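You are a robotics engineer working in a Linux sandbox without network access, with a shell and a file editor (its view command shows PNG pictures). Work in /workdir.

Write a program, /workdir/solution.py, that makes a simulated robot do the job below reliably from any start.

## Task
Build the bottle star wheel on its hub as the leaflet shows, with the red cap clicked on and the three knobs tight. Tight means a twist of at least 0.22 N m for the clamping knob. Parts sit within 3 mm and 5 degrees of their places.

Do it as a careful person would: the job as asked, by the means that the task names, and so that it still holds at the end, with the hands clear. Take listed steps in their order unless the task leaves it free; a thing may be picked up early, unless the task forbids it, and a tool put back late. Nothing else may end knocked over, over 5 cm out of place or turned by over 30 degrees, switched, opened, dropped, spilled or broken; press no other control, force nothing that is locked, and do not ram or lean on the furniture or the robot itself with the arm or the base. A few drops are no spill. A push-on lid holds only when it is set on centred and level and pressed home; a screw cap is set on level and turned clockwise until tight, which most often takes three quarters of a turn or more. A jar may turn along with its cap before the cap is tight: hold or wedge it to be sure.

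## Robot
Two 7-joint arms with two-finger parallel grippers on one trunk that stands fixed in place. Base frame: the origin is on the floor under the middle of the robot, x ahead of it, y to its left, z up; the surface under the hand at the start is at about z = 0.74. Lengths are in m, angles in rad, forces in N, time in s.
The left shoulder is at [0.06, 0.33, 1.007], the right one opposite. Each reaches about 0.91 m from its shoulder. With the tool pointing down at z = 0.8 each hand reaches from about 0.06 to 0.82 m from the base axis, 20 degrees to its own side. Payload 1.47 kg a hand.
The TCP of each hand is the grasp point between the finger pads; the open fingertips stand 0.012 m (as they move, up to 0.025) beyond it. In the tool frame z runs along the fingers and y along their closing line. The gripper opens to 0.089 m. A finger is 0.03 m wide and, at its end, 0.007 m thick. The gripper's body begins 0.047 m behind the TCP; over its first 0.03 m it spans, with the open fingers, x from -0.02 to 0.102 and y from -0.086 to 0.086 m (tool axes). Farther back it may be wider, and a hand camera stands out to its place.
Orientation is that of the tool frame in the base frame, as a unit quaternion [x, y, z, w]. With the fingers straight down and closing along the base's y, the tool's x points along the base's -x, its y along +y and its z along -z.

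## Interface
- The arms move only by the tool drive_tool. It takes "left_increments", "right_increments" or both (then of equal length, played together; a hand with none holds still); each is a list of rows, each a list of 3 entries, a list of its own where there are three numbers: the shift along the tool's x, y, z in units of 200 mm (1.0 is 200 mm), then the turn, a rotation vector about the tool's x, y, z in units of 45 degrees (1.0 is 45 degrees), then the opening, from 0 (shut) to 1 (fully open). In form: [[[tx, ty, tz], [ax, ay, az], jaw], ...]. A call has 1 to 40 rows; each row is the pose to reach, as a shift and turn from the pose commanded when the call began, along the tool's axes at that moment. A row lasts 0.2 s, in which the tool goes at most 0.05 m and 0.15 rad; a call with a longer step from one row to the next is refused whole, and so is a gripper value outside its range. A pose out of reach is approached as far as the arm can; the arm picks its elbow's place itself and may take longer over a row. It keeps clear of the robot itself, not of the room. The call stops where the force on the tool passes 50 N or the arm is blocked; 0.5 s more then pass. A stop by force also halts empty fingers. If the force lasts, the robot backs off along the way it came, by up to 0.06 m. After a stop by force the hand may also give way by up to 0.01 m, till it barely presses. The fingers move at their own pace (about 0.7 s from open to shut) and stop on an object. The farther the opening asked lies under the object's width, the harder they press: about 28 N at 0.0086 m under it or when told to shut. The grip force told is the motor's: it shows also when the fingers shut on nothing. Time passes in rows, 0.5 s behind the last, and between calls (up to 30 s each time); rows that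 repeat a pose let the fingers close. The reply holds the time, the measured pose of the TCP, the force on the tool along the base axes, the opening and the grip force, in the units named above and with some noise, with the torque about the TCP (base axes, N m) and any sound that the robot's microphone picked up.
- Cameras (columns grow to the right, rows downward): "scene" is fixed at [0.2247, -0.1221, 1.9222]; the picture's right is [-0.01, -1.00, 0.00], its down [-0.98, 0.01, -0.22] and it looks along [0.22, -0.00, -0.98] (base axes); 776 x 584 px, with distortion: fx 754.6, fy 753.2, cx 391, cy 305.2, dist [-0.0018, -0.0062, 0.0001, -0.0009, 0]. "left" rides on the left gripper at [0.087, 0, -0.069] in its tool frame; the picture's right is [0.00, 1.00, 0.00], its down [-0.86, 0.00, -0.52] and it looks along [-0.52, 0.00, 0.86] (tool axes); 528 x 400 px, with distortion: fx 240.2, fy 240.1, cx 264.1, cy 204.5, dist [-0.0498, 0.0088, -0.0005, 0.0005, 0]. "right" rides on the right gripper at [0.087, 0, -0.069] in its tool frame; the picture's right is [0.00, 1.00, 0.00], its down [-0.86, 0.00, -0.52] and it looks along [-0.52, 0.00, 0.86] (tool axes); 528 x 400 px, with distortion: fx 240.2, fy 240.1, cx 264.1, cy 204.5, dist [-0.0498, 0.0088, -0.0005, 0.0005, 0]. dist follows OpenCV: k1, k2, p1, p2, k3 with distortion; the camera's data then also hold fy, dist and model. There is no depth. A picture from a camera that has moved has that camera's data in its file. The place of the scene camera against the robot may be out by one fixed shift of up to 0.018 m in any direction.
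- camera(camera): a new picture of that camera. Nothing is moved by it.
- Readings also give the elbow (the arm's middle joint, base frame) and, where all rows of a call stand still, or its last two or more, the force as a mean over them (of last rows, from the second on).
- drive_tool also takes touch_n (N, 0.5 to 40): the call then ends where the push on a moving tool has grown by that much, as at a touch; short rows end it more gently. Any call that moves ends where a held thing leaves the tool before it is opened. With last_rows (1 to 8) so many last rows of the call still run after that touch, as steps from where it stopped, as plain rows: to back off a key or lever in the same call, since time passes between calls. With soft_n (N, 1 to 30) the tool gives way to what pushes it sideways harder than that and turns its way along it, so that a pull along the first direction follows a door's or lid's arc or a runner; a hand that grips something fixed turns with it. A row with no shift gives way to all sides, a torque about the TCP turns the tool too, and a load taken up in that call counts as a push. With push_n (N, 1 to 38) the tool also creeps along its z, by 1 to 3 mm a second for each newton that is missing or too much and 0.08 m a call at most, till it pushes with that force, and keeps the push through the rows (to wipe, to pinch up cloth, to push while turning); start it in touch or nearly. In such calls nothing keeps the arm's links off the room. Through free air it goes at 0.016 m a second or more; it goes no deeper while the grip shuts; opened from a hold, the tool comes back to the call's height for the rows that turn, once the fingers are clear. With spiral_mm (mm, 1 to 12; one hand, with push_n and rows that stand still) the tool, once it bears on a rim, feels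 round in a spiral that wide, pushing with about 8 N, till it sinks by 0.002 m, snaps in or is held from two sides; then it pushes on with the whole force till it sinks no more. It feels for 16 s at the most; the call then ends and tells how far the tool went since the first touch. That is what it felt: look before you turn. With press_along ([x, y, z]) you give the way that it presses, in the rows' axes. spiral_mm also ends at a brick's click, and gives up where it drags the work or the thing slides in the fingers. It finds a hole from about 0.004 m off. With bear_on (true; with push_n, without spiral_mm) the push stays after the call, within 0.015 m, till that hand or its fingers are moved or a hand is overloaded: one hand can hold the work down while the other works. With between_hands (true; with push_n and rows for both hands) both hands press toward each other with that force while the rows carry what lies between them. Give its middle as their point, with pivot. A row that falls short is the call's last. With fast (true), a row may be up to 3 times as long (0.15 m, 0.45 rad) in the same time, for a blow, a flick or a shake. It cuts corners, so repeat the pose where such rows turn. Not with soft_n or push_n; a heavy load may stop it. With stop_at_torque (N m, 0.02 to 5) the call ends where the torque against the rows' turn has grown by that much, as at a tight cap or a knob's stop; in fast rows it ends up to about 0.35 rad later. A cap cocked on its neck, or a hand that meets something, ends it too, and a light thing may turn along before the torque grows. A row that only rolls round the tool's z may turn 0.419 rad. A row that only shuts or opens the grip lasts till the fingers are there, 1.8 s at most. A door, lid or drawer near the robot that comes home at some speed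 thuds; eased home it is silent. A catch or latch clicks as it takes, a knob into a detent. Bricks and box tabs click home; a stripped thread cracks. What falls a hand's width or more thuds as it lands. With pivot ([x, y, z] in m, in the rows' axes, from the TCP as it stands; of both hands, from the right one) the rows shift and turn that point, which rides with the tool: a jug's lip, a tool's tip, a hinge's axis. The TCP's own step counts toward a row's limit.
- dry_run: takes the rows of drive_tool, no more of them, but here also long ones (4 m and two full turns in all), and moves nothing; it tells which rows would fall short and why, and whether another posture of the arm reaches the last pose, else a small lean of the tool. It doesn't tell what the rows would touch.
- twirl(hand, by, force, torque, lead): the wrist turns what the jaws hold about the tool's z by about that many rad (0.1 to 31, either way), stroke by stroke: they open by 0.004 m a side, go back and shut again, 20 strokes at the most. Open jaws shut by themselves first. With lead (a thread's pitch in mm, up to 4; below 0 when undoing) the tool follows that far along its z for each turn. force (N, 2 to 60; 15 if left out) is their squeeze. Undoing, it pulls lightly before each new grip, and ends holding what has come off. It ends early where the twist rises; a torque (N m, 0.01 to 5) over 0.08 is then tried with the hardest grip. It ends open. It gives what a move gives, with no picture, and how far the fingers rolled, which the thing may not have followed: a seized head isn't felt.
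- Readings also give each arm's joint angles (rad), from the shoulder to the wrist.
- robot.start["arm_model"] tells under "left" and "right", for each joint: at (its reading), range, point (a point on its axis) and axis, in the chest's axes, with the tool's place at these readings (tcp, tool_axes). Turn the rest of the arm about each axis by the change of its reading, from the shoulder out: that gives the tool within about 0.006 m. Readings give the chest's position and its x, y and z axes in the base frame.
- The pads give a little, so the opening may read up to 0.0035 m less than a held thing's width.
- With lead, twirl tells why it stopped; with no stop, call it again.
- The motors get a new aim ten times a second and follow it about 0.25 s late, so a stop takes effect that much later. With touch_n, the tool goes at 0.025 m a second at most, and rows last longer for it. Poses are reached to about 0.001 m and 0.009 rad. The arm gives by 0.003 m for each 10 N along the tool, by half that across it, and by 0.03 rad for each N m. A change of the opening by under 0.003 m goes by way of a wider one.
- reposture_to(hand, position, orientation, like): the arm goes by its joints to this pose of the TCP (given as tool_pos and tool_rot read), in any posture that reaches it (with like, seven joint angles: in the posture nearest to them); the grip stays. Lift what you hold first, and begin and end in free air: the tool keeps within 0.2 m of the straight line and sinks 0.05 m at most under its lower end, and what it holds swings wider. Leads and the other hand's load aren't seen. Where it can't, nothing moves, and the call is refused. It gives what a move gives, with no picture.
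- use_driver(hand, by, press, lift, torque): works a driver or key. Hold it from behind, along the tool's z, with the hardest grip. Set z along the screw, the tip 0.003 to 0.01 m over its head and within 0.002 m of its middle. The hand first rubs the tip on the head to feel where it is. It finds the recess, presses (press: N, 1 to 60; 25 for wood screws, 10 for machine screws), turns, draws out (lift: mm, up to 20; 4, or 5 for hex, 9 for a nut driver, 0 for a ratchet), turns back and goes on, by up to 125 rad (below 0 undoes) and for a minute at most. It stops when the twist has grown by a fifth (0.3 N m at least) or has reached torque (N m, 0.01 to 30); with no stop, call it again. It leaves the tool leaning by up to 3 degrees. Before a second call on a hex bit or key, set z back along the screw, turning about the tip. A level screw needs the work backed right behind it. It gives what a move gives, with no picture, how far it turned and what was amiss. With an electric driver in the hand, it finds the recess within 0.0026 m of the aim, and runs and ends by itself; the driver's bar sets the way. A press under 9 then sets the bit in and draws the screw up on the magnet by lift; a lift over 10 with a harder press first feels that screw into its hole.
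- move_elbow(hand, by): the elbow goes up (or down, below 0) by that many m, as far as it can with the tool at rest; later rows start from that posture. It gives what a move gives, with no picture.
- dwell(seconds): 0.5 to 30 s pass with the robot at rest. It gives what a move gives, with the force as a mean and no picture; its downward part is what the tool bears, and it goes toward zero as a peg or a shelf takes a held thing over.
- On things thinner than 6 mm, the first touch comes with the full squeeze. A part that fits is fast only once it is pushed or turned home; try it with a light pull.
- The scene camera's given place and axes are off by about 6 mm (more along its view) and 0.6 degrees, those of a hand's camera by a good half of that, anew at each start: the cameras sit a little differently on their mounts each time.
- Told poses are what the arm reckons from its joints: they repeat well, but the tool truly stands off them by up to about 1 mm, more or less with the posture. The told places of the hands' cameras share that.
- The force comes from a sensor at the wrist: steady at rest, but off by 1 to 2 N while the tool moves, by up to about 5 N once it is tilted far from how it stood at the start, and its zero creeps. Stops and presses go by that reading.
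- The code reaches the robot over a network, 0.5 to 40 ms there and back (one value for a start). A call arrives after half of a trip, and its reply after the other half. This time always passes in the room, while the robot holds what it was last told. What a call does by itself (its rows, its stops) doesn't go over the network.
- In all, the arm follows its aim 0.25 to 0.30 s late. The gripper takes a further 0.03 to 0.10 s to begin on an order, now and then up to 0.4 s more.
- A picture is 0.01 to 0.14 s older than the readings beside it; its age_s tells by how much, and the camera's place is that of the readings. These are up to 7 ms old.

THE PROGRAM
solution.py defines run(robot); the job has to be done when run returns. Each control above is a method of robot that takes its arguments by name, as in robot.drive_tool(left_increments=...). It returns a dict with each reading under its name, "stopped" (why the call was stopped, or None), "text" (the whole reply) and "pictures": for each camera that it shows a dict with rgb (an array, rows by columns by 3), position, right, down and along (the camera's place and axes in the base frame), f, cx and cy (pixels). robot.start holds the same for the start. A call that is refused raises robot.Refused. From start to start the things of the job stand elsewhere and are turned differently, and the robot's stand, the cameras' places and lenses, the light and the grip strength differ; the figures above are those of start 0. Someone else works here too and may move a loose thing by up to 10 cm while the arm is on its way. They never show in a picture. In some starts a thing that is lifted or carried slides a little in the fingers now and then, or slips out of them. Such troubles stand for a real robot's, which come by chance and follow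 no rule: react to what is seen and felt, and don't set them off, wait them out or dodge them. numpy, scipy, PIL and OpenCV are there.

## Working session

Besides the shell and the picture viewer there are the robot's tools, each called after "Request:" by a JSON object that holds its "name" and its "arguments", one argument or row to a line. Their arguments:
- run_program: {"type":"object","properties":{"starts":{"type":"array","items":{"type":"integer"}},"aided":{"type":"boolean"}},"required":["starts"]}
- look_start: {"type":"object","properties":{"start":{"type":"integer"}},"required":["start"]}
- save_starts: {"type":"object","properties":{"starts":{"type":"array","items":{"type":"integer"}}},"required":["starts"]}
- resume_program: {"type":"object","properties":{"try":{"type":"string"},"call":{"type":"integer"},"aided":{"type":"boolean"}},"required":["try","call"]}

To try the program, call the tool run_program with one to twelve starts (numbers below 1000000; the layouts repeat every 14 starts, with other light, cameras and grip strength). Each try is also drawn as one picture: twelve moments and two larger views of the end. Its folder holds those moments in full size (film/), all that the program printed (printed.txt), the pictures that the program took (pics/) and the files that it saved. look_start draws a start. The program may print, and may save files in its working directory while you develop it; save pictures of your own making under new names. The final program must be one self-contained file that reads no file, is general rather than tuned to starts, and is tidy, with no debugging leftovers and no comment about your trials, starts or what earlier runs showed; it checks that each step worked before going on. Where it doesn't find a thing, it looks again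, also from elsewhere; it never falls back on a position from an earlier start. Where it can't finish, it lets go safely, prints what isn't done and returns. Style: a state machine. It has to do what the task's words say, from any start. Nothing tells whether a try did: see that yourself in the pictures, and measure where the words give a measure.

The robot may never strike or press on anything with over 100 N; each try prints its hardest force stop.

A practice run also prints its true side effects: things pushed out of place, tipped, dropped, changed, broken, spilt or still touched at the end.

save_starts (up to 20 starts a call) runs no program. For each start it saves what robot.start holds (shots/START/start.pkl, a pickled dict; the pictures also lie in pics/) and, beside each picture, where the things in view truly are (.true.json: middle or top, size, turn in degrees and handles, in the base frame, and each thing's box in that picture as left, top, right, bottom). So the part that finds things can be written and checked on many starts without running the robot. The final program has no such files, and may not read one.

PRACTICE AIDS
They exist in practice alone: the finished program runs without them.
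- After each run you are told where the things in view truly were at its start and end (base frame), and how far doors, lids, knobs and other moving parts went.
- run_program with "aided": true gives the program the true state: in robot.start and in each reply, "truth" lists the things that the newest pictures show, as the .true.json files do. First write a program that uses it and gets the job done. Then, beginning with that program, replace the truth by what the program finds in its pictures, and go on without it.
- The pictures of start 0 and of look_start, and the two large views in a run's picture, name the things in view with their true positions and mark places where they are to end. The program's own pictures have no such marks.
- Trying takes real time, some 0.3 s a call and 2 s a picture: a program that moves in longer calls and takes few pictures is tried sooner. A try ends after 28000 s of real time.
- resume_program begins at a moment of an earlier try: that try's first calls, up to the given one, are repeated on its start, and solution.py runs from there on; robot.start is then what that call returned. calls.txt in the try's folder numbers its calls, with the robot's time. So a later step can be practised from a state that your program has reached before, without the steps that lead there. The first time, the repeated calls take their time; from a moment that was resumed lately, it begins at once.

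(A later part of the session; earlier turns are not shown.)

```bash
cd /workdir; cat dev/src/25_finder.py
```

```text
# ---------------------------------------------------------------- the table as a map

TABLE_Z = 0.74
AREA = np.array([(0.12, -0.95), (0.92, 0.80)])
OWN_PAINTS = {HUB: ("bright", "slate"), RAIL: ("wood", "brass"), TRAY: ("wood", "brass"), RISER: ("wood", "brass"),
              PLATE: ("orange",), DISC: ("blue", "slate"), PAD: ("green",), CAP: ("red",),
              WASHER: ("brass", "bright", "wood"), SPACER: ("bright", "dark", "grey", "wood", "orange"),
              KNOB: ("dark", "grey", "bright")}
FIXTURES = (HUB, RAIL, TRAY, RISER)
SURE, LIKELY = 0.42, 0.3      # merits from which a thing counts as found, and as worth a closer look


def cells(points, size):
    """The row and column in a map of the area for each point."""
    last = np.rint((AREA[1] - AREA[0]) / size).astype(int) - 1
    index = np.clip(np.rint((points[..., :2] - AREA[0]) / size).astype(int), 0, last)
    return index[..., 0], index[..., 1]


def centres(size):
    rows, columns = np.rint((AREA[1] - AREA[0]) / size).astype(int)
    return AREA[0] + size * np.stack(np.mgrid[:rows, :columns], -1)


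def round_brush(radius):
    return cv2.getStructuringElement(cv2.MORPH_ELLIPSE, (2 * radius + 1, 2 * radius + 1))


def relief(things):
    """The height of the things over the table, in cells of a millimetre."""
    heights = np.zeros(np.rint((AREA[1] - AREA[0]) / MM).astype(int), np.float32)
    for thing in things:
        points = apply(thing.pose, thing.shape.dense)
        np.maximum.at(heights, cells(points, MM), (points[:, 2] - TABLE_Z).astype(np.float32))
    return heights


def silhouette(thing, view, first=0):
    mask = np.zeros(view.size[::-1], np.uint8)
    if (thing.middle - view.camera[:3, 3]) @ view.camera[:3, 2] > 0.02:
        for prism in thing.shape.prisms[first:]:
            loop = prism.loops[0]
            ends = [view.project(apply(thing.pose, np.c_[loop, np.full(len(loop), z)])).astype(np.int32)
                    for z in (prism.z0, prism.z1)]
            for polygon in ends + list(np.stack([*ends, *np.roll(ends[::-1], 1, 1)], 1)):
                cv2.fillPoly(mask, [polygon], 1)
    return mask


# ---------------------------------------------------------------- finding things

def attitudes(shape, standing):
    """The ways in which a shape may stand, or else lie, lean or stand on its head."""
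    def turns(fold):
        return np.arange(0, 360 / fold, 15) if fold else [0]

    lying = {PAD: [(tilt, roll) for tilt in (65, 90, 115) for roll in (0, 90, 180, 270)],
             KNOB: [(70, 0), (90, 0), (150, 0)], CAP: [(25, 0), (90, 0)], SPACER: [(90, 0)], WASHER: []}[shape]
    if standing:
        ways = [(yaw, 0, 0) for yaw in turns(shape.fold)]
    else:
        ways = [(yaw, tilt, roll) for tilt, roll in lying for yaw in turns(2 if shape is SPACER else 1)]
        ways += [(yaw, 180, 0) for yaw in turns(shape.fold) if shape not in (SPACER, WASHER)]
    return [(upright(0, yaw * DEG) @ about("y", tilt * DEG) @ about("z", roll * DEG))[:3, :3] for yaw, tilt, roll in ways]


def merit(shape, pose, views, others):
    """How well the views bear out a pose: the share of edges found, less any wrong colour."""
    outlines = [Outline(shape, pose, view, others, 2) for view in views]
    right = total = 0
    points = apply(pose, shape.skin[::max(1, len(shape.skin) // 150)])
    points += 0.1 * (points.mean(0) - points)
    for view in views:
        pixels = view.project(points)
        seen = view.sees(pixels) & ~hidden_by(others, points, view.camera[:3, 3])
        paints = view.sample(view.paints, pixels[seen], cv2.INTER_NEAREST)
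        right += np.isin(paints, [PAINTS.index(name) for name in OWN_PAINTS[shape]]).sum()
        total += seen.sum()
    return agreement([o for o in outlines if len(o.points)], pose) * min(1, 0.25 + right / max(total, 1))


def best_views(views, point, others, count):
    """The views that show the point largest and unhidden."""
    def rank(view):
        pixel = view.project(point[None])
        ring = pixel + 12 * circle(1, sides=4)
        shown = view.sees(np.vstack([pixel, ring])).mean() - 0.5 * hidden_by(others, point[None], view.camera[:3, 3])[0]
        return shown / np.linalg.norm(view.camera[:3, 3] - point)

    ranks = np.array([rank(view) for view in views])
    return [views[k] for k in np.argsort(-ranks)[:count] if ranks[k] > 0]


def search(shape, spot, floors, views, ways, span):
    """Tries each attitude at all places round the spot; gives the poses, the best first."""
    steps = np.arange(-span, span + 1, 2) * MM
    shifts = np.stack(np.meshgrid(steps, steps, np.array(floors) - floors[0]), -1).reshape(-1, 3)
    own = [view.painted(*OWN_PAINTS[shape]) * 1.0 - view.painted("grey") for view in views]
    found = []
    for axes in ways:
        pose = shape.resting(axes, spot, floors[0])
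        middle = apply(pose, shape.middle)
        inside = apply(pose, shape.skin[::max(1, len(shape.skin) // 40)])
        scores, weight = np.zeros(len(shifts)), 10
        for view, paint in zip(views, own):
            outline = Outline(shape, pose, view)
            stride = max(1, len(outline.pixels) // 80)
            moved = view.project(middle + shifts) - view.project(middle)

            def near(pixels):
                index = np.clip(np.rint(pixels + moved[:, None]).astype(int), 0, view.size - 1)
                return index[..., 1], index[..., 0]

            if len(outline.pixels):
                way = np.rint(np.arctan2(*outline.normals[::stride].T[::-1]) * 8 / np.pi).astype(int) % 8
                score = view.guides[(way, *near(outline.pixels[::stride]))].mean(1) / 100
                if shape.colour:
                    score += 0.4 * paint[near(view.project(inside))].mean(1)
                scores += len(outline.pixels) * score
                weight += len(outline.pixels)
        found.append((scores.max() / weight, shifted(pose, shifts[scores.argmax()])))
    return [pose for _, pose in sorted(found, key=lambda entry: -entry[0])]


def squared(shape, pose):
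    """The nearest pose in which the shape stands square, either way up, or lies level."""
    angle = wrapped(lean(pose), np.pi / 2)
    axes = turned(unit(np.cross(pose[:3, 2], UP)) * angle) @ pose[:3, :3]
    return frame(apply(pose, shape.middle) - axes @ shape.middle, axes)


def refine(shape, pose, views, others, reaches=(4, 2)):
    """Fits a pose, square to the table unless a lean fits clearly better; gives it and its merit."""
    prior = doubt(5, 0.02, 10, 1 if shape is HUB else 0.1) if shape in FIXTURES else doubt(5, 10)
    pose = fit(shape, pose, views, others, prior, reaches)[0]
    found = [(pose, merit(shape, pose, views, others))]
    if shape not in FIXTURES and abs(wrapped(lean(pose), np.pi / 2)) < min(12 * DEG, 2.5 * MM / shape.reach):
        pose = fit(shape, squared(shape, pose), views, others, doubt(3, 0.05, 5), (2,))[0]
        found.append((pose, merit(shape, pose, views, others) + 0.02))
    return max(found, key=lambda entry: entry[1])


def lookalikes(shape, pose):
    """Other poses in which a pad or a knob that does not stand would look much the same."""
    if shape is KNOB:
        return [pose @ about("z", angle * DEG) for angle in (20, 40)]
    ends = [frame((0, 0, height)) @ about("x", np.pi) for height in (0.040, 0.056, 0.072)]
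    ends += [frame((0, 0, height)) for height in (-0.016, 0, 0.016)]
    return [pose @ end @ about("z", angle) for end in ends for angle in (0, np.pi)] if shape is PAD else []


def possible(shape, pose, others):
    """Whether a thing can be there: not inside the table or another thing."""
    skin = apply(pose, shape.skin)
    if skin[:, 2].min() < TABLE_Z - 7 * MM:
        return False
    inner = apply(pose, shape.middle) + 0.8 * (skin - apply(pose, shape.middle))
    for other in others:
        if np.linalg.norm(other.middle - apply(pose, shape.middle)) < other.shape.reach + shape.reach:
            if np.mean(other.shape.distance(apply(inverse(other.pose), inner)) < 0) > 0.2:
                return False
    return True


class Finder:
    """Looks for things in a set of views, leaving aside what the known things explain."""

    CELL = 3 * MM

    def __init__(self, views, known, hints=()):
        self.views, self.known, self.hints = views, [], hints
        self.grid = centres(self.CELL)
        self.layers, self.unsure = {}, []
        self.covered, self.plain, self.taken = ([np.zeros(view.size[::-1], bool) for view in views] for _ in range(3))
        for thing in known:
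            self.explain(thing)

    def explain(self, thing):
        """Marks the pixels that the thing takes up, those in which it shows, and their surroundings."""
        self.known.append(thing)
        for view, covered, plain, taken in zip(self.views, self.covered, self.plain, self.taken):
            mask = silhouette(thing, view)
            taken |= cv2.erode(mask, round_brush(2)) * bool(thing.shape.colour) > 0
            mask = cv2.dilate(mask, round_brush(3)) > 0
            own = view.painted(*OWN_PAINTS[thing.shape]) | (thing.shape.radius < 0.03)
            if thing.shape is HUB:
                own = view.painted("slate") | (cv2.dilate(silhouette(thing, view, 1), round_brush(2)) > 0)
            covered |= mask & own
            plain |= mask & (cv2.dilate(own.astype(np.uint8), round_brush(3)) > 0)

    @cached_property
    def decks(self):
        """The height of the broad raised tops on which a part may have come to lie."""
        heights = relief([thing for thing in self.known if thing.shape in (HUB, PLATE, DISC)])[cells(self.grid, MM)]
        for change in (cv2.MORPH_CLOSE, cv2.MORPH_OPEN):
            heights = cv2.morphologyEx(heights, change, round_brush(7 if change == cv2.MORPH_OPEN else 4))
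        return heights * (heights > 0.02)

    def from_above(self, images, level, raised=False):
        """The mean of what the views show at each cell, at this height over the table or the decks."""
        if (level, raised) not in self.layers:
            self.layers = dict(list(self.layers.items())[-2:])
            points = np.dstack([self.grid, np.full(self.grid.shape[:2], TABLE_Z + level * MM + (self.decks if raised else 0))])
            maps = [np.int16(np.rint(view.project(points))) for view in self.views]
            seen = sum(cv2.remap(view.clear, m, None, cv2.INTER_NEAREST) for view, m in zip(self.views, maps))
            self.layers[level, raised] = maps, seen
        maps, seen = self.layers[level, raised]
        total = sum(cv2.remap((image * view.clear).astype(np.float32), m, None, cv2.INTER_NEAREST)
                    for image, view, m in zip(images, self.views, maps))
        return total / (seen + 0.5)

    def coloured(self, shape):
        return [view.painted(*OWN_PAINTS[shape]) & ~covered for view, covered in zip(self.views, self.covered)]

    def large(self, shape):
        """The best match for a large thing, as its pose and its merit."""
        level = {PLATE: 28, RISER: 17}.get(shape, 8)
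        paint = self.from_above(self.coloured(shape), level)
        bare = self.from_above([view.painted("grey") for view in self.views], level)
        reach = int(shape.radius / self.CELL) + 8
        offsets = self.CELL * np.stack(np.mgrid[-reach:reach + 1, -reach:reach + 1], -1)
        fold = {HUB: 4, RAIL: 2}.get(shape, shape.fold)
        scores, yaws, found = np.full(paint.shape, -9.0), np.zeros(paint.shape), [(None, 0)]
        for yaw in np.arange(0, 2 * np.pi / fold, min(10 * DEG, 0.008 / shape.radius)) if fold else [0]:
            gap = shape.prisms[0].flat_distance(spun(offsets, -yaw))
            inside, band = ((mask / mask.sum()).astype(np.float32) for mask in (gap < 0, (gap > 0) & (gap < 0.018)))
            score = cv2.filter2D(paint - bare, -1, inside) - cv2.filter2D(paint - 0.5 * bare, -1, band)
            scores, yaws = np.maximum(scores, score), np.where(score > scores, yaw, yaws)
        for _ in range(3):
            cell = np.unravel_index(scores.argmax(), scores.shape)
            spot = self.grid[cell]
            views = best_views(self.views, np.r_[spot, TABLE_Z + level * MM], [], 9 if shape is RAIL else 4)
            turns = np.arange(fold) * 2 * np.pi / fold if shape.fold == 1 else [0]
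            found += [refine(shape, upright((*spot, TABLE_Z + floor), yaws[cell] + turn), views, self.known, (12, 8, 4, 2))
                      for floor in ((0, 18 * MM) if shape is PLATE else (0,)) for turn in turns]
            found = [entry for entry in found if entry[1] == 0 or possible(shape, entry[0], self.known)]
            if max(entry[1] for entry in found) > 0.45:
                break
            scores[np.linalg.norm(self.grid - spot, axis=2) < shape.radius] = -9
        return max(found, key=lambda entry: entry[1])

    def unexplained(self):
        """Where the views show small edges or colours that no known thing accounts for."""
        images = []
        for view, covered, plain, taken in zip(self.views, self.covered, self.plain, self.taken):
            strange = ~view.painted("grey", "unseen") & ~plain
            wide = cv2.morphologyEx(strange.astype(np.uint8), cv2.MORPH_CLOSE, round_brush(3))
            wide = cv2.dilate(cv2.morphologyEx(wide, cv2.MORPH_OPEN, round_brush(24)), round_brush(5))
            marks = ((view.edges > 50) | taken) & ~plain | view.painted("bright", "brass") & ~covered
            images.append(cv2.dilate((marks & (wide == 0)).astype(np.uint8), round_brush(2)))
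        return images

    def evidence(self, shapes):
        """Where the views agree that one of these small things is on the table."""
        images = self.coloured(shapes[0]) if shapes[0] in (PAD, CAP) else self.unexplained()
        bars = [cv2.line(np.zeros((33, 33), np.uint8), end, (32 - end[0], 32 - end[1]), 1)
                for end in np.rint(16 + circle(16, sides=24)[:12]).astype(int).tolist()]
        layers = [cv2.GaussianBlur(self.from_above(images, level, True), (0, 0), 2.2) for level in (10, 22, 36)]
        return np.max([layer - 0.8 * np.max([cv2.morphologyEx(layer, cv2.MORPH_OPEN, bar) for bar in bars], 0)
                       for layer in layers], 0)

    def ground(self, hub):
        """Masks of the cells: the open table top, and the leaflet that stands behind the hub."""
        bare = self.from_above([view.painted("grey") | plain for view, plain in zip(self.views, self.plain)], 0)
        other = self.from_above([~view.painted("grey") & ~plain for view, plain in zip(self.views, self.plain)], 0)
        edges = self.from_above([cv2.dilate(np.uint8((view.edges > 30) & ~plain), round_brush(3))
                                 for view, plain in zip(self.views, self.plain)], 0)
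        patches = ndimage.label(cv2.morphologyEx(np.uint8(bare > other + 1.5 * edges), cv2.MORPH_OPEN, round_brush(4)))[0]
        patches = patches == np.bincount(patches[patches > 0]).argmax()
        top = np.zeros(bare.shape, np.uint8)
        cv2.fillConvexPoly(top, cv2.convexHull(cv2.findNonZero(np.uint8(patches))), 1)
        behind = (self.grid[..., 0] > hub[0] + 0.12) & (np.abs(self.grid[..., 1] - hub[1]) < 0.45)
        wall = cv2.morphologyEx(np.uint8((other > 3 * bare) & behind), cv2.MORPH_CLOSE, round_brush(2))
        wall = cv2.morphologyEx(wall, cv2.MORPH_OPEN, np.ones((13, 13)))
        return top > cv2.dilate(np.maximum.accumulate(wall), np.ones((15, 15))), wall > 0

    def small(self, shapes, spot):
        """The best match near the spot among these shapes, as a loose thing, or None."""
        near = [thing for thing in self.known if thing.shape.radius > 0.03
                and np.linalg.norm(thing.middle[:2] - spot) < thing.shape.reach + 0.02]
        heights = relief(near)[cells(spot + np.vstack([circle(r * MM, sides=8) for r in (4, 8, 13)]), MM)]
        floors = TABLE_Z + np.unique(np.round(np.percentile(heights, [0, 40, 85]) / (4 * MM))) * 4 * MM
        on_peg = any(np.linalg.norm(peg - spot) < 0.012 for peg in self.pegs())
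        views = best_views(self.views, np.r_[spot, floors[-1] + 0.02], self.known, 5)
        found = []

        def consider(shape, poses, highest=np.inf):
            for pose in poses:
                pose, score = refine(shape, pose, views, self.known)
                if apply(pose, shape.skin)[:, 2].min() < highest and possible(shape, pose, self.known):
                    found.append(Thing(shape, pose, True, score * (1 if len(views) > 1 else 0.8)))
            found.sort(key=lambda thing: -thing.merit)

        for hint in self.hints if views else ():
            if hint.shape in shapes and np.linalg.norm(hint.middle[:2] - spot) < hint.shape.reach:
                consider(hint.shape, [hint.pose])
        for standing in (True, False) if views else ():
            for shape in shapes:
                resting = [TABLE_Z + 18 * MM] if shape is WASHER and on_peg else floors
                poses = search(shape, spot, resting, views, attitudes(shape, standing), 18 if shape is PAD else 12)
                count = {PAD: 4 if standing else 12, KNOB: 2 if standing else 5}.get(shape, 2)
                consider(shape, poses[:count], resting[-1] + 6 * MM)
            if shapes[0].colour and found and found[0].merit > 0.66:
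                break
        if found and found[0].merit > 0.25 and lean(found[0].pose) > 12 * DEG:
            consider(found[0].shape, lookalikes(found[0].shape, found[0].pose), floors[-1] + 6 * MM)
        return found[0] if found else None

    def pegs(self):
        return [apply(thing.pose, np.r_[peg, 0] * MM)[:2] for thing in self.known if thing.shape is RAIL for peg in PEGS]

    def spots(self, shapes, where):
        """Where to look for these shapes, the likeliest places first."""
        if shapes == (WASHER,):
            yield from sorted(self.pegs(), key=lambda peg: np.linalg.norm(peg - np.mean(self.pegs(), 0)))
            return
        allowed, count = where.copy(), None
        while True:
            if count != len(self.known):
                evidence, count = self.evidence(shapes), len(self.known)
            if (evidence * allowed).max() < 0.1:
                return
            spot = self.grid.reshape(-1, 2)[(evidence * allowed).argmax()]
            allowed[np.linalg.norm(self.grid - spot, axis=2) < 0.016] = False
            yield spot

    def gather(self, missing, where):
        """Finds as many of the missing small shapes as it can, on the cells of this mask."""
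        missing, things = list(missing), []

        def take(thing):
            things.append(thing)
            missing.remove(thing.shape)
            self.explain(thing)

        for kinds in ((PAD,), (CAP,), (WASHER,), (SPACER, KNOB, WASHER)):
            doubtful = []
            for spot in self.spots(kinds, where) if set(kinds) & set(missing) else ():
                wanted = [shape for shape in kinds if shape in missing]
                if not wanted or len(doubtful) == 12:
                    break
                thing = self.small(wanted, spot) if where[cells(spot, self.CELL)] else None
                if thing and not where[cells(thing.middle, self.CELL)]:
                    thing = None
                if thing and thing.merit > SURE:
                    take(thing)
                elif kinds != (WASHER,):
                    doubtful.append((thing.merit if thing else 0, thing, spot))
            for score, thing, spot in sorted(doubtful, key=lambda entry: -entry[0]):
                if score > LIKELY and thing.shape in missing and possible(thing.shape, thing.pose, self.known):
                    take(thing)
                elif set(kinds) & set(missing):
                    self.unsure.append(spot)
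        return things
```

```bash
cd /workdir; cat dev/src/30_arm.py dev/src/45_bench.py
```

```text
# ---------------------------------------------------------------- the arms

FULL_OPEN = 0.0889
LIMIT_MARGIN = 0.12


class Arm:
    """One arm: its kinematics, its latest readings and its moves."""

    def __init__(self, rig, hand):
        self.rig, self.hand = rig, hand
        start = rig.robot.start
        model = start["arm_model"][hand]
        chest = frame(start["chest position"], np.array(start["chest axes"]).T)
        self.zero = np.array(model["at"])
        self.limits = np.array(model["range"]) + [LIMIT_MARGIN, -LIMIT_MARGIN]
        self.pivots = apply(chest, model["point"])
        self.axes = unit(model["axis"]) @ chest[:3, :3].T
        axes = Rotation.from_matrix(np.array(model["tool_axes"]).T).as_matrix()
        self.tool_at_zero = chest @ frame(model["tcp"], axes)
        self.shoulder = self.pivots[0]
        self.side = 1 if hand == "left" else -1
        self.jaw = 1.0
        self.offset = np.zeros(3)     # from where the arm reckons its tool to be to where it is
        self.aim = self.pose

    def reading(self, name):
        return np.array(self.rig.readings[f"{self.hand}_{name}"])

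    @property
    def pose(self):
        return frame(self.reading("tool_pos") + self.offset, Rotation.from_quat(self.reading("tool_rot")).as_matrix())

    @property
    def joints(self):
        return self.reading("joint angles")

    @property
    def opening(self):
        return float(self.reading("opening"))

    def forward(self, joints):
        """The tool's pose, and a point on and the direction of each joint's axis."""
        turn, shift, pivots, axes = np.eye(3), np.zeros(3), [], []
        for pivot, axis, angle in zip(self.pivots, self.axes, joints - self.zero):
            pivots.append(turn @ pivot + shift)
            axes.append(turn @ axis)
            turn = turn @ turned(axis * angle)
            shift = pivots[-1] - turn @ pivot
        return frame(shift, turn) @ self.tool_at_zero, np.array(pivots), np.array(axes)

    def _step(self, joints, goal, pull=0.0):
        """One damped least-squares step toward the goal; pull raises the elbow."""
        pose, pivots, axes = self.forward(joints)
        jacobian = np.vstack([np.cross(axes, pose[:3, 3] - pivots).T, 0.3 * axes.T])
        error = twist_to(pose, goal) * [1, 1, 1, 0.3, 0.3, 0.3]
        wish = np.zeros(7)
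        wish[2] = -pull * joints[2]
        solved = np.linalg.solve(jacobian @ jacobian.T + 1e-4 * np.eye(6), error - jacobian @ wish)
        step = wish + jacobian.T @ solved
        return joints + step / max(1, np.abs(step).max() / 0.5), np.linalg.norm(error)

    def _allowed(self, joints):
        return bool(np.all((joints > self.limits[:, 0]) & (joints < self.limits[:, 1])) and joints[3] > 0.45)

    def posture(self, goal):
        """Joint angles that reach the goal with the elbow up, or None."""
        wrist = goal[:3, 3] - 0.247 * goal[:3, 2] - self.shoulder
        if np.linalg.norm(wrist) > 0.72:
            return None
        joints = np.array([np.arctan2(wrist[1], wrist[0]) * self.axes[0, 2], 0.2, 0, 1.8, 0, 1.4, 0])
        pose, _, axes = self.forward(joints)
        level = turned(np.cross(goal[:3, 2], pose[:3, 2])) @ goal[:3, 0]
        joints[6] = np.arctan2(np.cross(pose[:3, 0], level) @ axes[6], pose[:3, 0] @ level)
        for count in range(40):
            joints, error = self._step(joints, goal, 0.7 if count < 20 else 0)
            if error < 2e-4 and (abs(joints[2]) < 0.1 or count >= 20):
                joints[6] = wrapped(joints[6])
                return joints if self._allowed(joints) else None
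        return None

    def follow(self, joints, path):
        """The joint angles along a path of poses, or None if the arm cannot keep to it."""
        trail = []
        for goal in path:
            before = joints
            for _ in range(3):
                joints, error = self._step(joints, goal)
            if error > 0.003 or np.abs(joints - before).max() > 0.6 or not self._allowed(joints):
                return None
            trail.append(joints)
        return trail

    def _play(self, poses, **options):
        steps = [inverse(self.aim) @ pose for pose in poses]
        rows = [[(s[:3, 3] / 0.2).tolist(), (turn_of(s[:3, :3]) / (45 * DEG)).tolist(), self.jaw] for s in steps]
        return self.rig.call("drive_tool", **{f"{self.hand}_increments": rows}, **options)

    def drive(self, path, jaw=None, **options):
        """Runs through the poses; gives the reason if the robot stopped or fell short on the way."""
        if jaw is not None:
            self.jaw = float(np.clip(jaw / FULL_OPEN, 0, 1))
        for first in range(0, len(path), 40):
            chunk = path[first:first + 40]
            stopped = self._play(chunk, **options)
            miss = twist_to(chunk[-1], self.pose)
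            size = np.linalg.norm(miss[:3]) + 0.1 * np.linalg.norm(miss[3:])
            self.aim = self.pose if stopped or size > 0.005 else nudged(chunk[-1], 0.25 * miss)
            if size > 0.005 and not stopped: DEV.note("   MISS", miss * 1e3, self.joints, self.rig.readings["text"][:200].replace("\n", "|"))  #dev
            if stopped or size > 0.015:
                return stopped or "it fell short"
        return None

    def push(self, newtons, rows, **options):
        """Pushes along the tool with this force, and then eases off."""
        stopped = self._play([self.aim] * rows, push_n=newtons, **options)
        DEV.feel("   pushed", self, stopped)  #dev
        self._play([self.aim] * 3, push_n=1)
        self.aim = self.pose

    def slide(self, goal, step=0.02, turn=0.1, rest=0, **options):
        return self.drive(line(self.aim, goal, step, turn) + [goal] * rest, **options)

    def settle(self, goal, within=0.3 * MM):
        """The joints move in small steps, so aim again until the tool stands where it should."""
        for _ in range(5):
            self.slide(goal, 0.01, 0.05, rest=1)
            miss = twist_to(self.pose, goal)
            if np.linalg.norm(miss[:2]) < within and np.linalg.norm(miss[3:]) < 0.007:
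                break
            self.aim = nudged(self.aim, -0.3 * miss)

    def set_jaws(self, opening):
        self.drive([self.aim], jaw=opening)

    def look(self):
        return self.rig.look(self)


def line(start, goal, step, turn, spins=0):
    """Poses on the straight way to the goal, with so many extra full turns about the vertical."""
    change = Rotation.from_matrix(goal[:3, :3] @ start[:3, :3].T).as_quat()
    yaw = wrapped(2 * np.arctan2(change[2], change[3]))
    swing = turn_of(turned(-yaw * UP) @ goal[:3, :3] @ start[:3, :3].T)
    yaw += 2 * np.pi * spins
    shift = goal[:3, 3] - start[:3, 3]
    count = int(np.ceil(max(np.linalg.norm(shift) / step, np.hypot(yaw, np.linalg.norm(swing)) / turn, 1)))
    return [frame(start[:3, 3] + share * shift, turned(share * yaw * UP) @ turned(share * swing) @ start[:3, :3])
            for share in np.arange(1, count + 1) / count]


class Rig:
    """The robot: its calls, its latest readings, its arms and their cameras."""

    def __init__(self, robot):
        self.robot = robot
        self.readings = robot.start
        self.mounts = {hand: CAMERA for hand in HANDS}
        self.arms = [Arm(self, hand) for hand in HANDS]
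        self.heard = ""

    def call(self, control, **arguments):
        try:
            self.readings = getattr(self.robot, control)(**arguments)
        except self.robot.Refused as refusal:
            raise Trouble(f"{control} was refused: {refusal}") from None
        self.heard += str(self.readings.get("heard", ""))
        DEV.called(self, control)  #dev
        return self.readings["stopped"]

    def look(self, arm):
        picture = self.robot.camera(camera=arm.hand)["pictures"][arm.hand]
        DEV.called(self, "camera", arm)  #dev
        return View(picture, arm.hand, arm.opening, self.mounts, arm.offset)


# ---------------------------------------------------------------- knowing the table and getting about

LARGE = [PLATE, PLATE, DISC, HUB, RAIL, TRAY, RISER, RISER]
SMALL = [CAP] + [PAD] * 6 + [SPACER, WASHER, KNOB] * 3
ELBOW_DRIFT = 0.8     # rad that the upper arm may roll before the arm takes up a new posture


def looking_at(point, distance, yaw, tilt):
    """The tool's pose at which its camera has the point in the middle of the picture."""
    pose = tool_down((0, 0, 0), yaw * DEG, tilt * DEG)
    return shifted(pose, point - apply(pose @ CAMERA, (0, 0, distance)))


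class Bench:
    """What is known of the things on the table, and the moves that go round them or look at them."""

    def __init__(self, robot):
        self.rig = Rig(robot)
        self.arms = self.rig.arms[::-1]       # the arm at work comes first
        self.things, self.fitted, self.unsure = [], [], []
        self.wall = np.zeros(centres(Finder.CELL).shape[:2], bool)
        self.top = ~self.wall
        self.ready = False

    @property
    def hub(self):
        return next((thing for thing in self.things if thing.shape is HUB), None)

    def others(self, *left_out):
        return [thing for thing in self.things if thing not in left_out]

    def missing(self, shapes):
        shapes = list(shapes)
        for thing in self.things:
            if thing.shape in shapes:
                shapes.remove(thing.shape)
        return shapes

    def room(self, load=None):
        return Room(self.others(load), self.wall)

    def planner(self):
        among = np.zeros(self.top.shape, np.uint8)
        spots = np.stack(cells(np.array([thing.middle for thing in self.things]), Finder.CELL)[::-1], 1)
        cv2.fillConvexPoly(among, cv2.convexHull(spots.astype(np.int32)), 1)
        return Planner(self.arms, self.things, self.wall, self.top & (among > 0))

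    # -- moving

    def use(self, arm):
        self.arms.sort(key=lambda other: other is not arm)
        self.park(self.arms[1])

    def park(self, arm):
        rest = tool_down((0.27, 0.66 * arm.side, 1.08), 135 * DEG * arm.side)
        if np.linalg.norm(twist_to(arm.pose, rest)[:3]) > 0.02:
            self.travel(arm, rest)

    def travel(self, arm, goal, points=None, load=None, floor=0.085, then=(), pace=1.0):
        """Goes to the goal over everything, in a posture from which the arm can then go on."""
        room = self.room(load)
        points = hand_points(arm.opening, arm.jaw * FULL_OPEN) if points is None else points

        def route(start, joints, twist=np.pi):
            path, joints = room.route(arm, start, joints, goal, points, floor, 0.04 * pace, 0.13 * pace)
            return path if path and abs(joints[2]) < twist and arm.follow(joints, then) is not None else None

        path = route(arm.aim, arm.joints, np.pi if load else ELBOW_DRIFT)
        if path is None:
            self.reposture(arm, goal, room.height(arm.aim, points, 0.2), route)
            path = route(arm.aim, arm.joints)
        stopped = arm.drive(path + [goal]) if path else "there is no way there"
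        if stopped:
            DEV.note("NOT ARRIVED", stopped, goal, arm.pose, arm.joints)  #dev
            raise Trouble(f"the {arm.hand} arm did not arrive: {stopped}")

    def reposture(self, arm, goal, height, route):
        """Rises, and takes up a posture in free air from which there is a route to the goal."""
        home = np.array([0.36, 0.3 * arm.side, 1.08])
        for share in (0.25, 0.5, 0.75, 1):
            stage = frame((1 - share) * np.r_[goal[:2, 3], home[2]] + share * home, goal[:3, :3])
            joints = arm.posture(stage)
            if joints is not None and route(stage, joints):
                DEV.note("reposture", arm.hand, arm.joints, joints)  #dev
                arm.slide(shifted(arm.aim, UP * max(0, height - arm.aim[2, 3])), 0.025)
                self.rig.call("reposture_to", hand=arm.hand, position=(stage[:3, 3] - arm.offset).tolist(), like=joints.tolist(),
                              orientation=Rotation.from_matrix(stage[:3, :3]).as_quat().tolist())
                arm.aim = arm.pose
                return

    # -- looking

    def sweep(self, turn):
        """Pictures from above the whole table, each half with its own hand."""
        views = []
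        for arm in self.rig.arms:
            self.use(arm)
            arm.jaw = 1.0
            across = 0.02 + 0.135 * (np.arange(7) + turn % 2 / 2)
            for x, y in [(0.56, y) for y in across[::-1]] + [(0.34, y) for y in across]:
                poses = (looking_at(np.array([x, y * arm.side, 1.03]), 0, (yaw + 40 * (turn % 3)) * arm.side, 25)
                         for yaw in (90, 140, 190))
                for pose in islice((pose for pose in poses if arm.posture(pose) is not None), 1):
                    with suppress(Trouble):
                        self.travel(arm, pose, floor=0.14)
                        views.append(arm.look())
        return views

    def views_round(self, point, styles=((0.19, 10),) * 3, arms=None):
        """Close pictures of a point from several sides, one for each distance and tilt in styles."""
        room, points = self.room(), hand_points(FULL_OPEN)

        def station(arm, yaw, distance, tilt):
            for turn, farther in product((0, 12, -12, 25, -25), (0, 0.04, 0.08)):
                pose = looking_at(point, distance + farther, yaw * arm.side, tilt + turn)
                if (tilt + turn < 50 and pose[2, 3] > TABLE_Z + 0.08 and room.lack(apply(pose, points), TRAVEL_MARGIN) < -0.02
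                        and arm.posture(pose) is not None):
                    return pose
            return None

        sides = {arm: [yaw for yaw in range(-20, 290, 30) if station(arm, yaw, *styles[0]) is not None] for arm in arms or self.arms}
        arm = max(sides, key=lambda arm: min(len(sides[arm]), 7))
        self.use(arm)
        arm.jaw = 1.0
        yaws = np.percentile(sides[arm], np.linspace(10, 90, len(styles))) if sides[arm] else []
        poses = [pose for pose in (station(arm, yaw, *style) for yaw, style in zip(yaws, styles)) if pose is not None]
        if poses and abs(arm.posture(poses[-1])[6] - arm.joints[6]) < abs(arm.posture(poses[0])[6] - arm.joints[6]):
            poses.reverse()
        views = []
        for pose in poses:
            with suppress(Trouble):
                self.travel(arm, pose)
                views.append(arm.look())
        return views

    def find_large(self, finder):
        for shape in self.missing(LARGE):
            pose, score = finder.large(shape)
            DEV.note("large", shape.name, pose, score)  #dev
            if score > (0.38 if shape is RISER else 0.3):
                self.things.append(Thing(shape, pose, shape not in FIXTURES, score))
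                finder.explain(self.things[-1])

    def find_small(self, finder, where):
        found = finder.gather(self.missing(SMALL), where)
        DEV.things("small", found)  #dev
        self.things += found
        self.unsure += finder.unsure

    def survey(self, turn):
        """Finds all that is not on the hub anew; the first time, it also sets up the cameras and arms."""
        views = self.sweep(turn)
        if not self.ready:
            self.things = []
            finder = Finder(views, [])
            self.find_large(finder)
            if self.hub is None or self.missing([PLATE]):
                raise Trouble("the hub and a star plate are not in sight")
            self.top, self.wall = finder.ground(self.hub.middle)
            self.set_up_arms(views)
        self.things, self.unsure = [self.hub, *self.fitted], []
        finder = Finder(views, self.things)
        self.find_large(finder)
        self.top, self.wall = finder.ground(self.hub.middle)
        self.find_small(finder, cv2.dilate(np.uint8(self.top), round_brush(4)) > 0)

    def set_up_arms(self, views):
        """Finds how each camera sits, and corrects the arms so that both have the hub at one place."""
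        hub, seen = self.hub, {}
        for arm in self.arms[:]:
            self.set_up_camera(arm, views)
            close = self.views_round(hub.middle, [(0.2, 10)] * 3, [arm])
            poses = [fit(HUB, hub.pose @ about("z", turn), close, self.others(hub), doubt(5, 0.3, 3), (10, 5, 3, 2))
                     for turn in np.arange(4) * np.pi / 2]
            seen[arm], score = max(poses, key=lambda entry: entry[1])
            DEV.note("hub seen", arm.hand, len(close), seen[arm], np.array([entry[1] for entry in poses]))  #dev
            if score < 0.3:
                raise Trouble(f"the {arm.hand} camera does not make out the hub")
        first, second = seen.values()
        middle = nudged(first, twist_to(first, second) / 2)
        hub.pose = upright((*middle[:2, 3], TABLE_Z), heading(middle))
        for arm, pose in seen.items():
            shift = hub.pose[:3, 3] - pose[:3, 3]
            arm.offset, arm.aim = arm.offset + shift, shifted(arm.aim, shift)
            for view in (view for view in views if view.hand == arm.hand):
                view.tool = shifted(view.tool, shift)
        self.ready = True

    def set_up_camera(self, arm, views):
        plate = min((thing for thing in self.things if thing.shape is PLATE),
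                    key=lambda thing: np.linalg.norm(thing.middle - arm.shoulder - (0.3, 0, 0)))
        close = self.views_round(plate.middle, [(0.2, 0), (0.19, 42), (0.26, -10), (0.17, 15), (0.2, 42), (0.2, 0)], [arm])
        fitted, score = fit(PLATE, plate.pose, close, reaches=(14, 9, 5))
        wide = best_views([view for view in views if view.hand == arm.hand], plate.middle, [], 3)
        unmoved = np.linalg.norm(twist_to(plate.pose, fitted)[:3]) < 0.008
        plate.pose, score = calibrate(PLATE, fitted, close + wide * bool(unmoved))
        DEV.note("calibrated", arm.hand, len(close), score, twist_to(CAMERA, self.rig.mounts[arm.hand]) * 1e3)  #dev
        if score < 0.45:
            self.rig.mounts[arm.hand] = CAMERA
            raise Trouble(f"the {arm.hand} camera could not be set up")

    def inspect(self, point):
        """Looks closely round a point: checks the loose things there and finds missing ones."""
        distance = 0.23 if self.missing([PLATE, PLATE, DISC]) else 0.19
        views = self.views_round(np.r_[point[:2], max(point[2], TABLE_Z + 0.015)], [(distance, 10)] * 3)
        for thing in [thing for thing in self.things if thing.loose]:
            showing = best_views(views, thing.middle, self.others(thing), 3)
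            if len(showing) > 1 and np.linalg.norm((thing.middle - point)[:2]) < 0.1 + thing.shape.radius:
                pose, score = refine(thing.shape, thing.pose, showing, self.others(thing))
                DEV.note("recheck", thing.shape.name, pose, twist_to(thing.pose, pose)[:3] * 1e3, thing.merit, score)  #dev
                if score > SURE:
                    thing.pose, thing.merit = pose, score
                elif score < 0.6 * thing.merit:
                    self.things.remove(thing)
        if views:
            finder = Finder(views, self.things)
            if self.missing([PLATE, PLATE, DISC]):
                self.find_large(finder)
            self.find_small(finder, np.linalg.norm(finder.grid - point[:2], axis=2) < 0.14)

    def correction(self, views, load):
        """The small move from where the wheel is known to be to where these views have it."""
        top = [thing for thing in self.fitted if thing.shape in (PLATE, DISC)][-1:] or [self.hub]
        pose, score = fit(top[0].shape, top[0].pose, views, self.others(top[0], load) + [load], doubt(1, 0.4, 0.7), (5, 3, 2))
        change = twist_to(top[0].pose, pose)
        DEV.note("  wheel", change * 1e3, score)  #dev
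        return pose @ inverse(top[0].pose) if score > 0.45 and np.linalg.norm(change[:3]) < 0.003 else np.eye(4)
```

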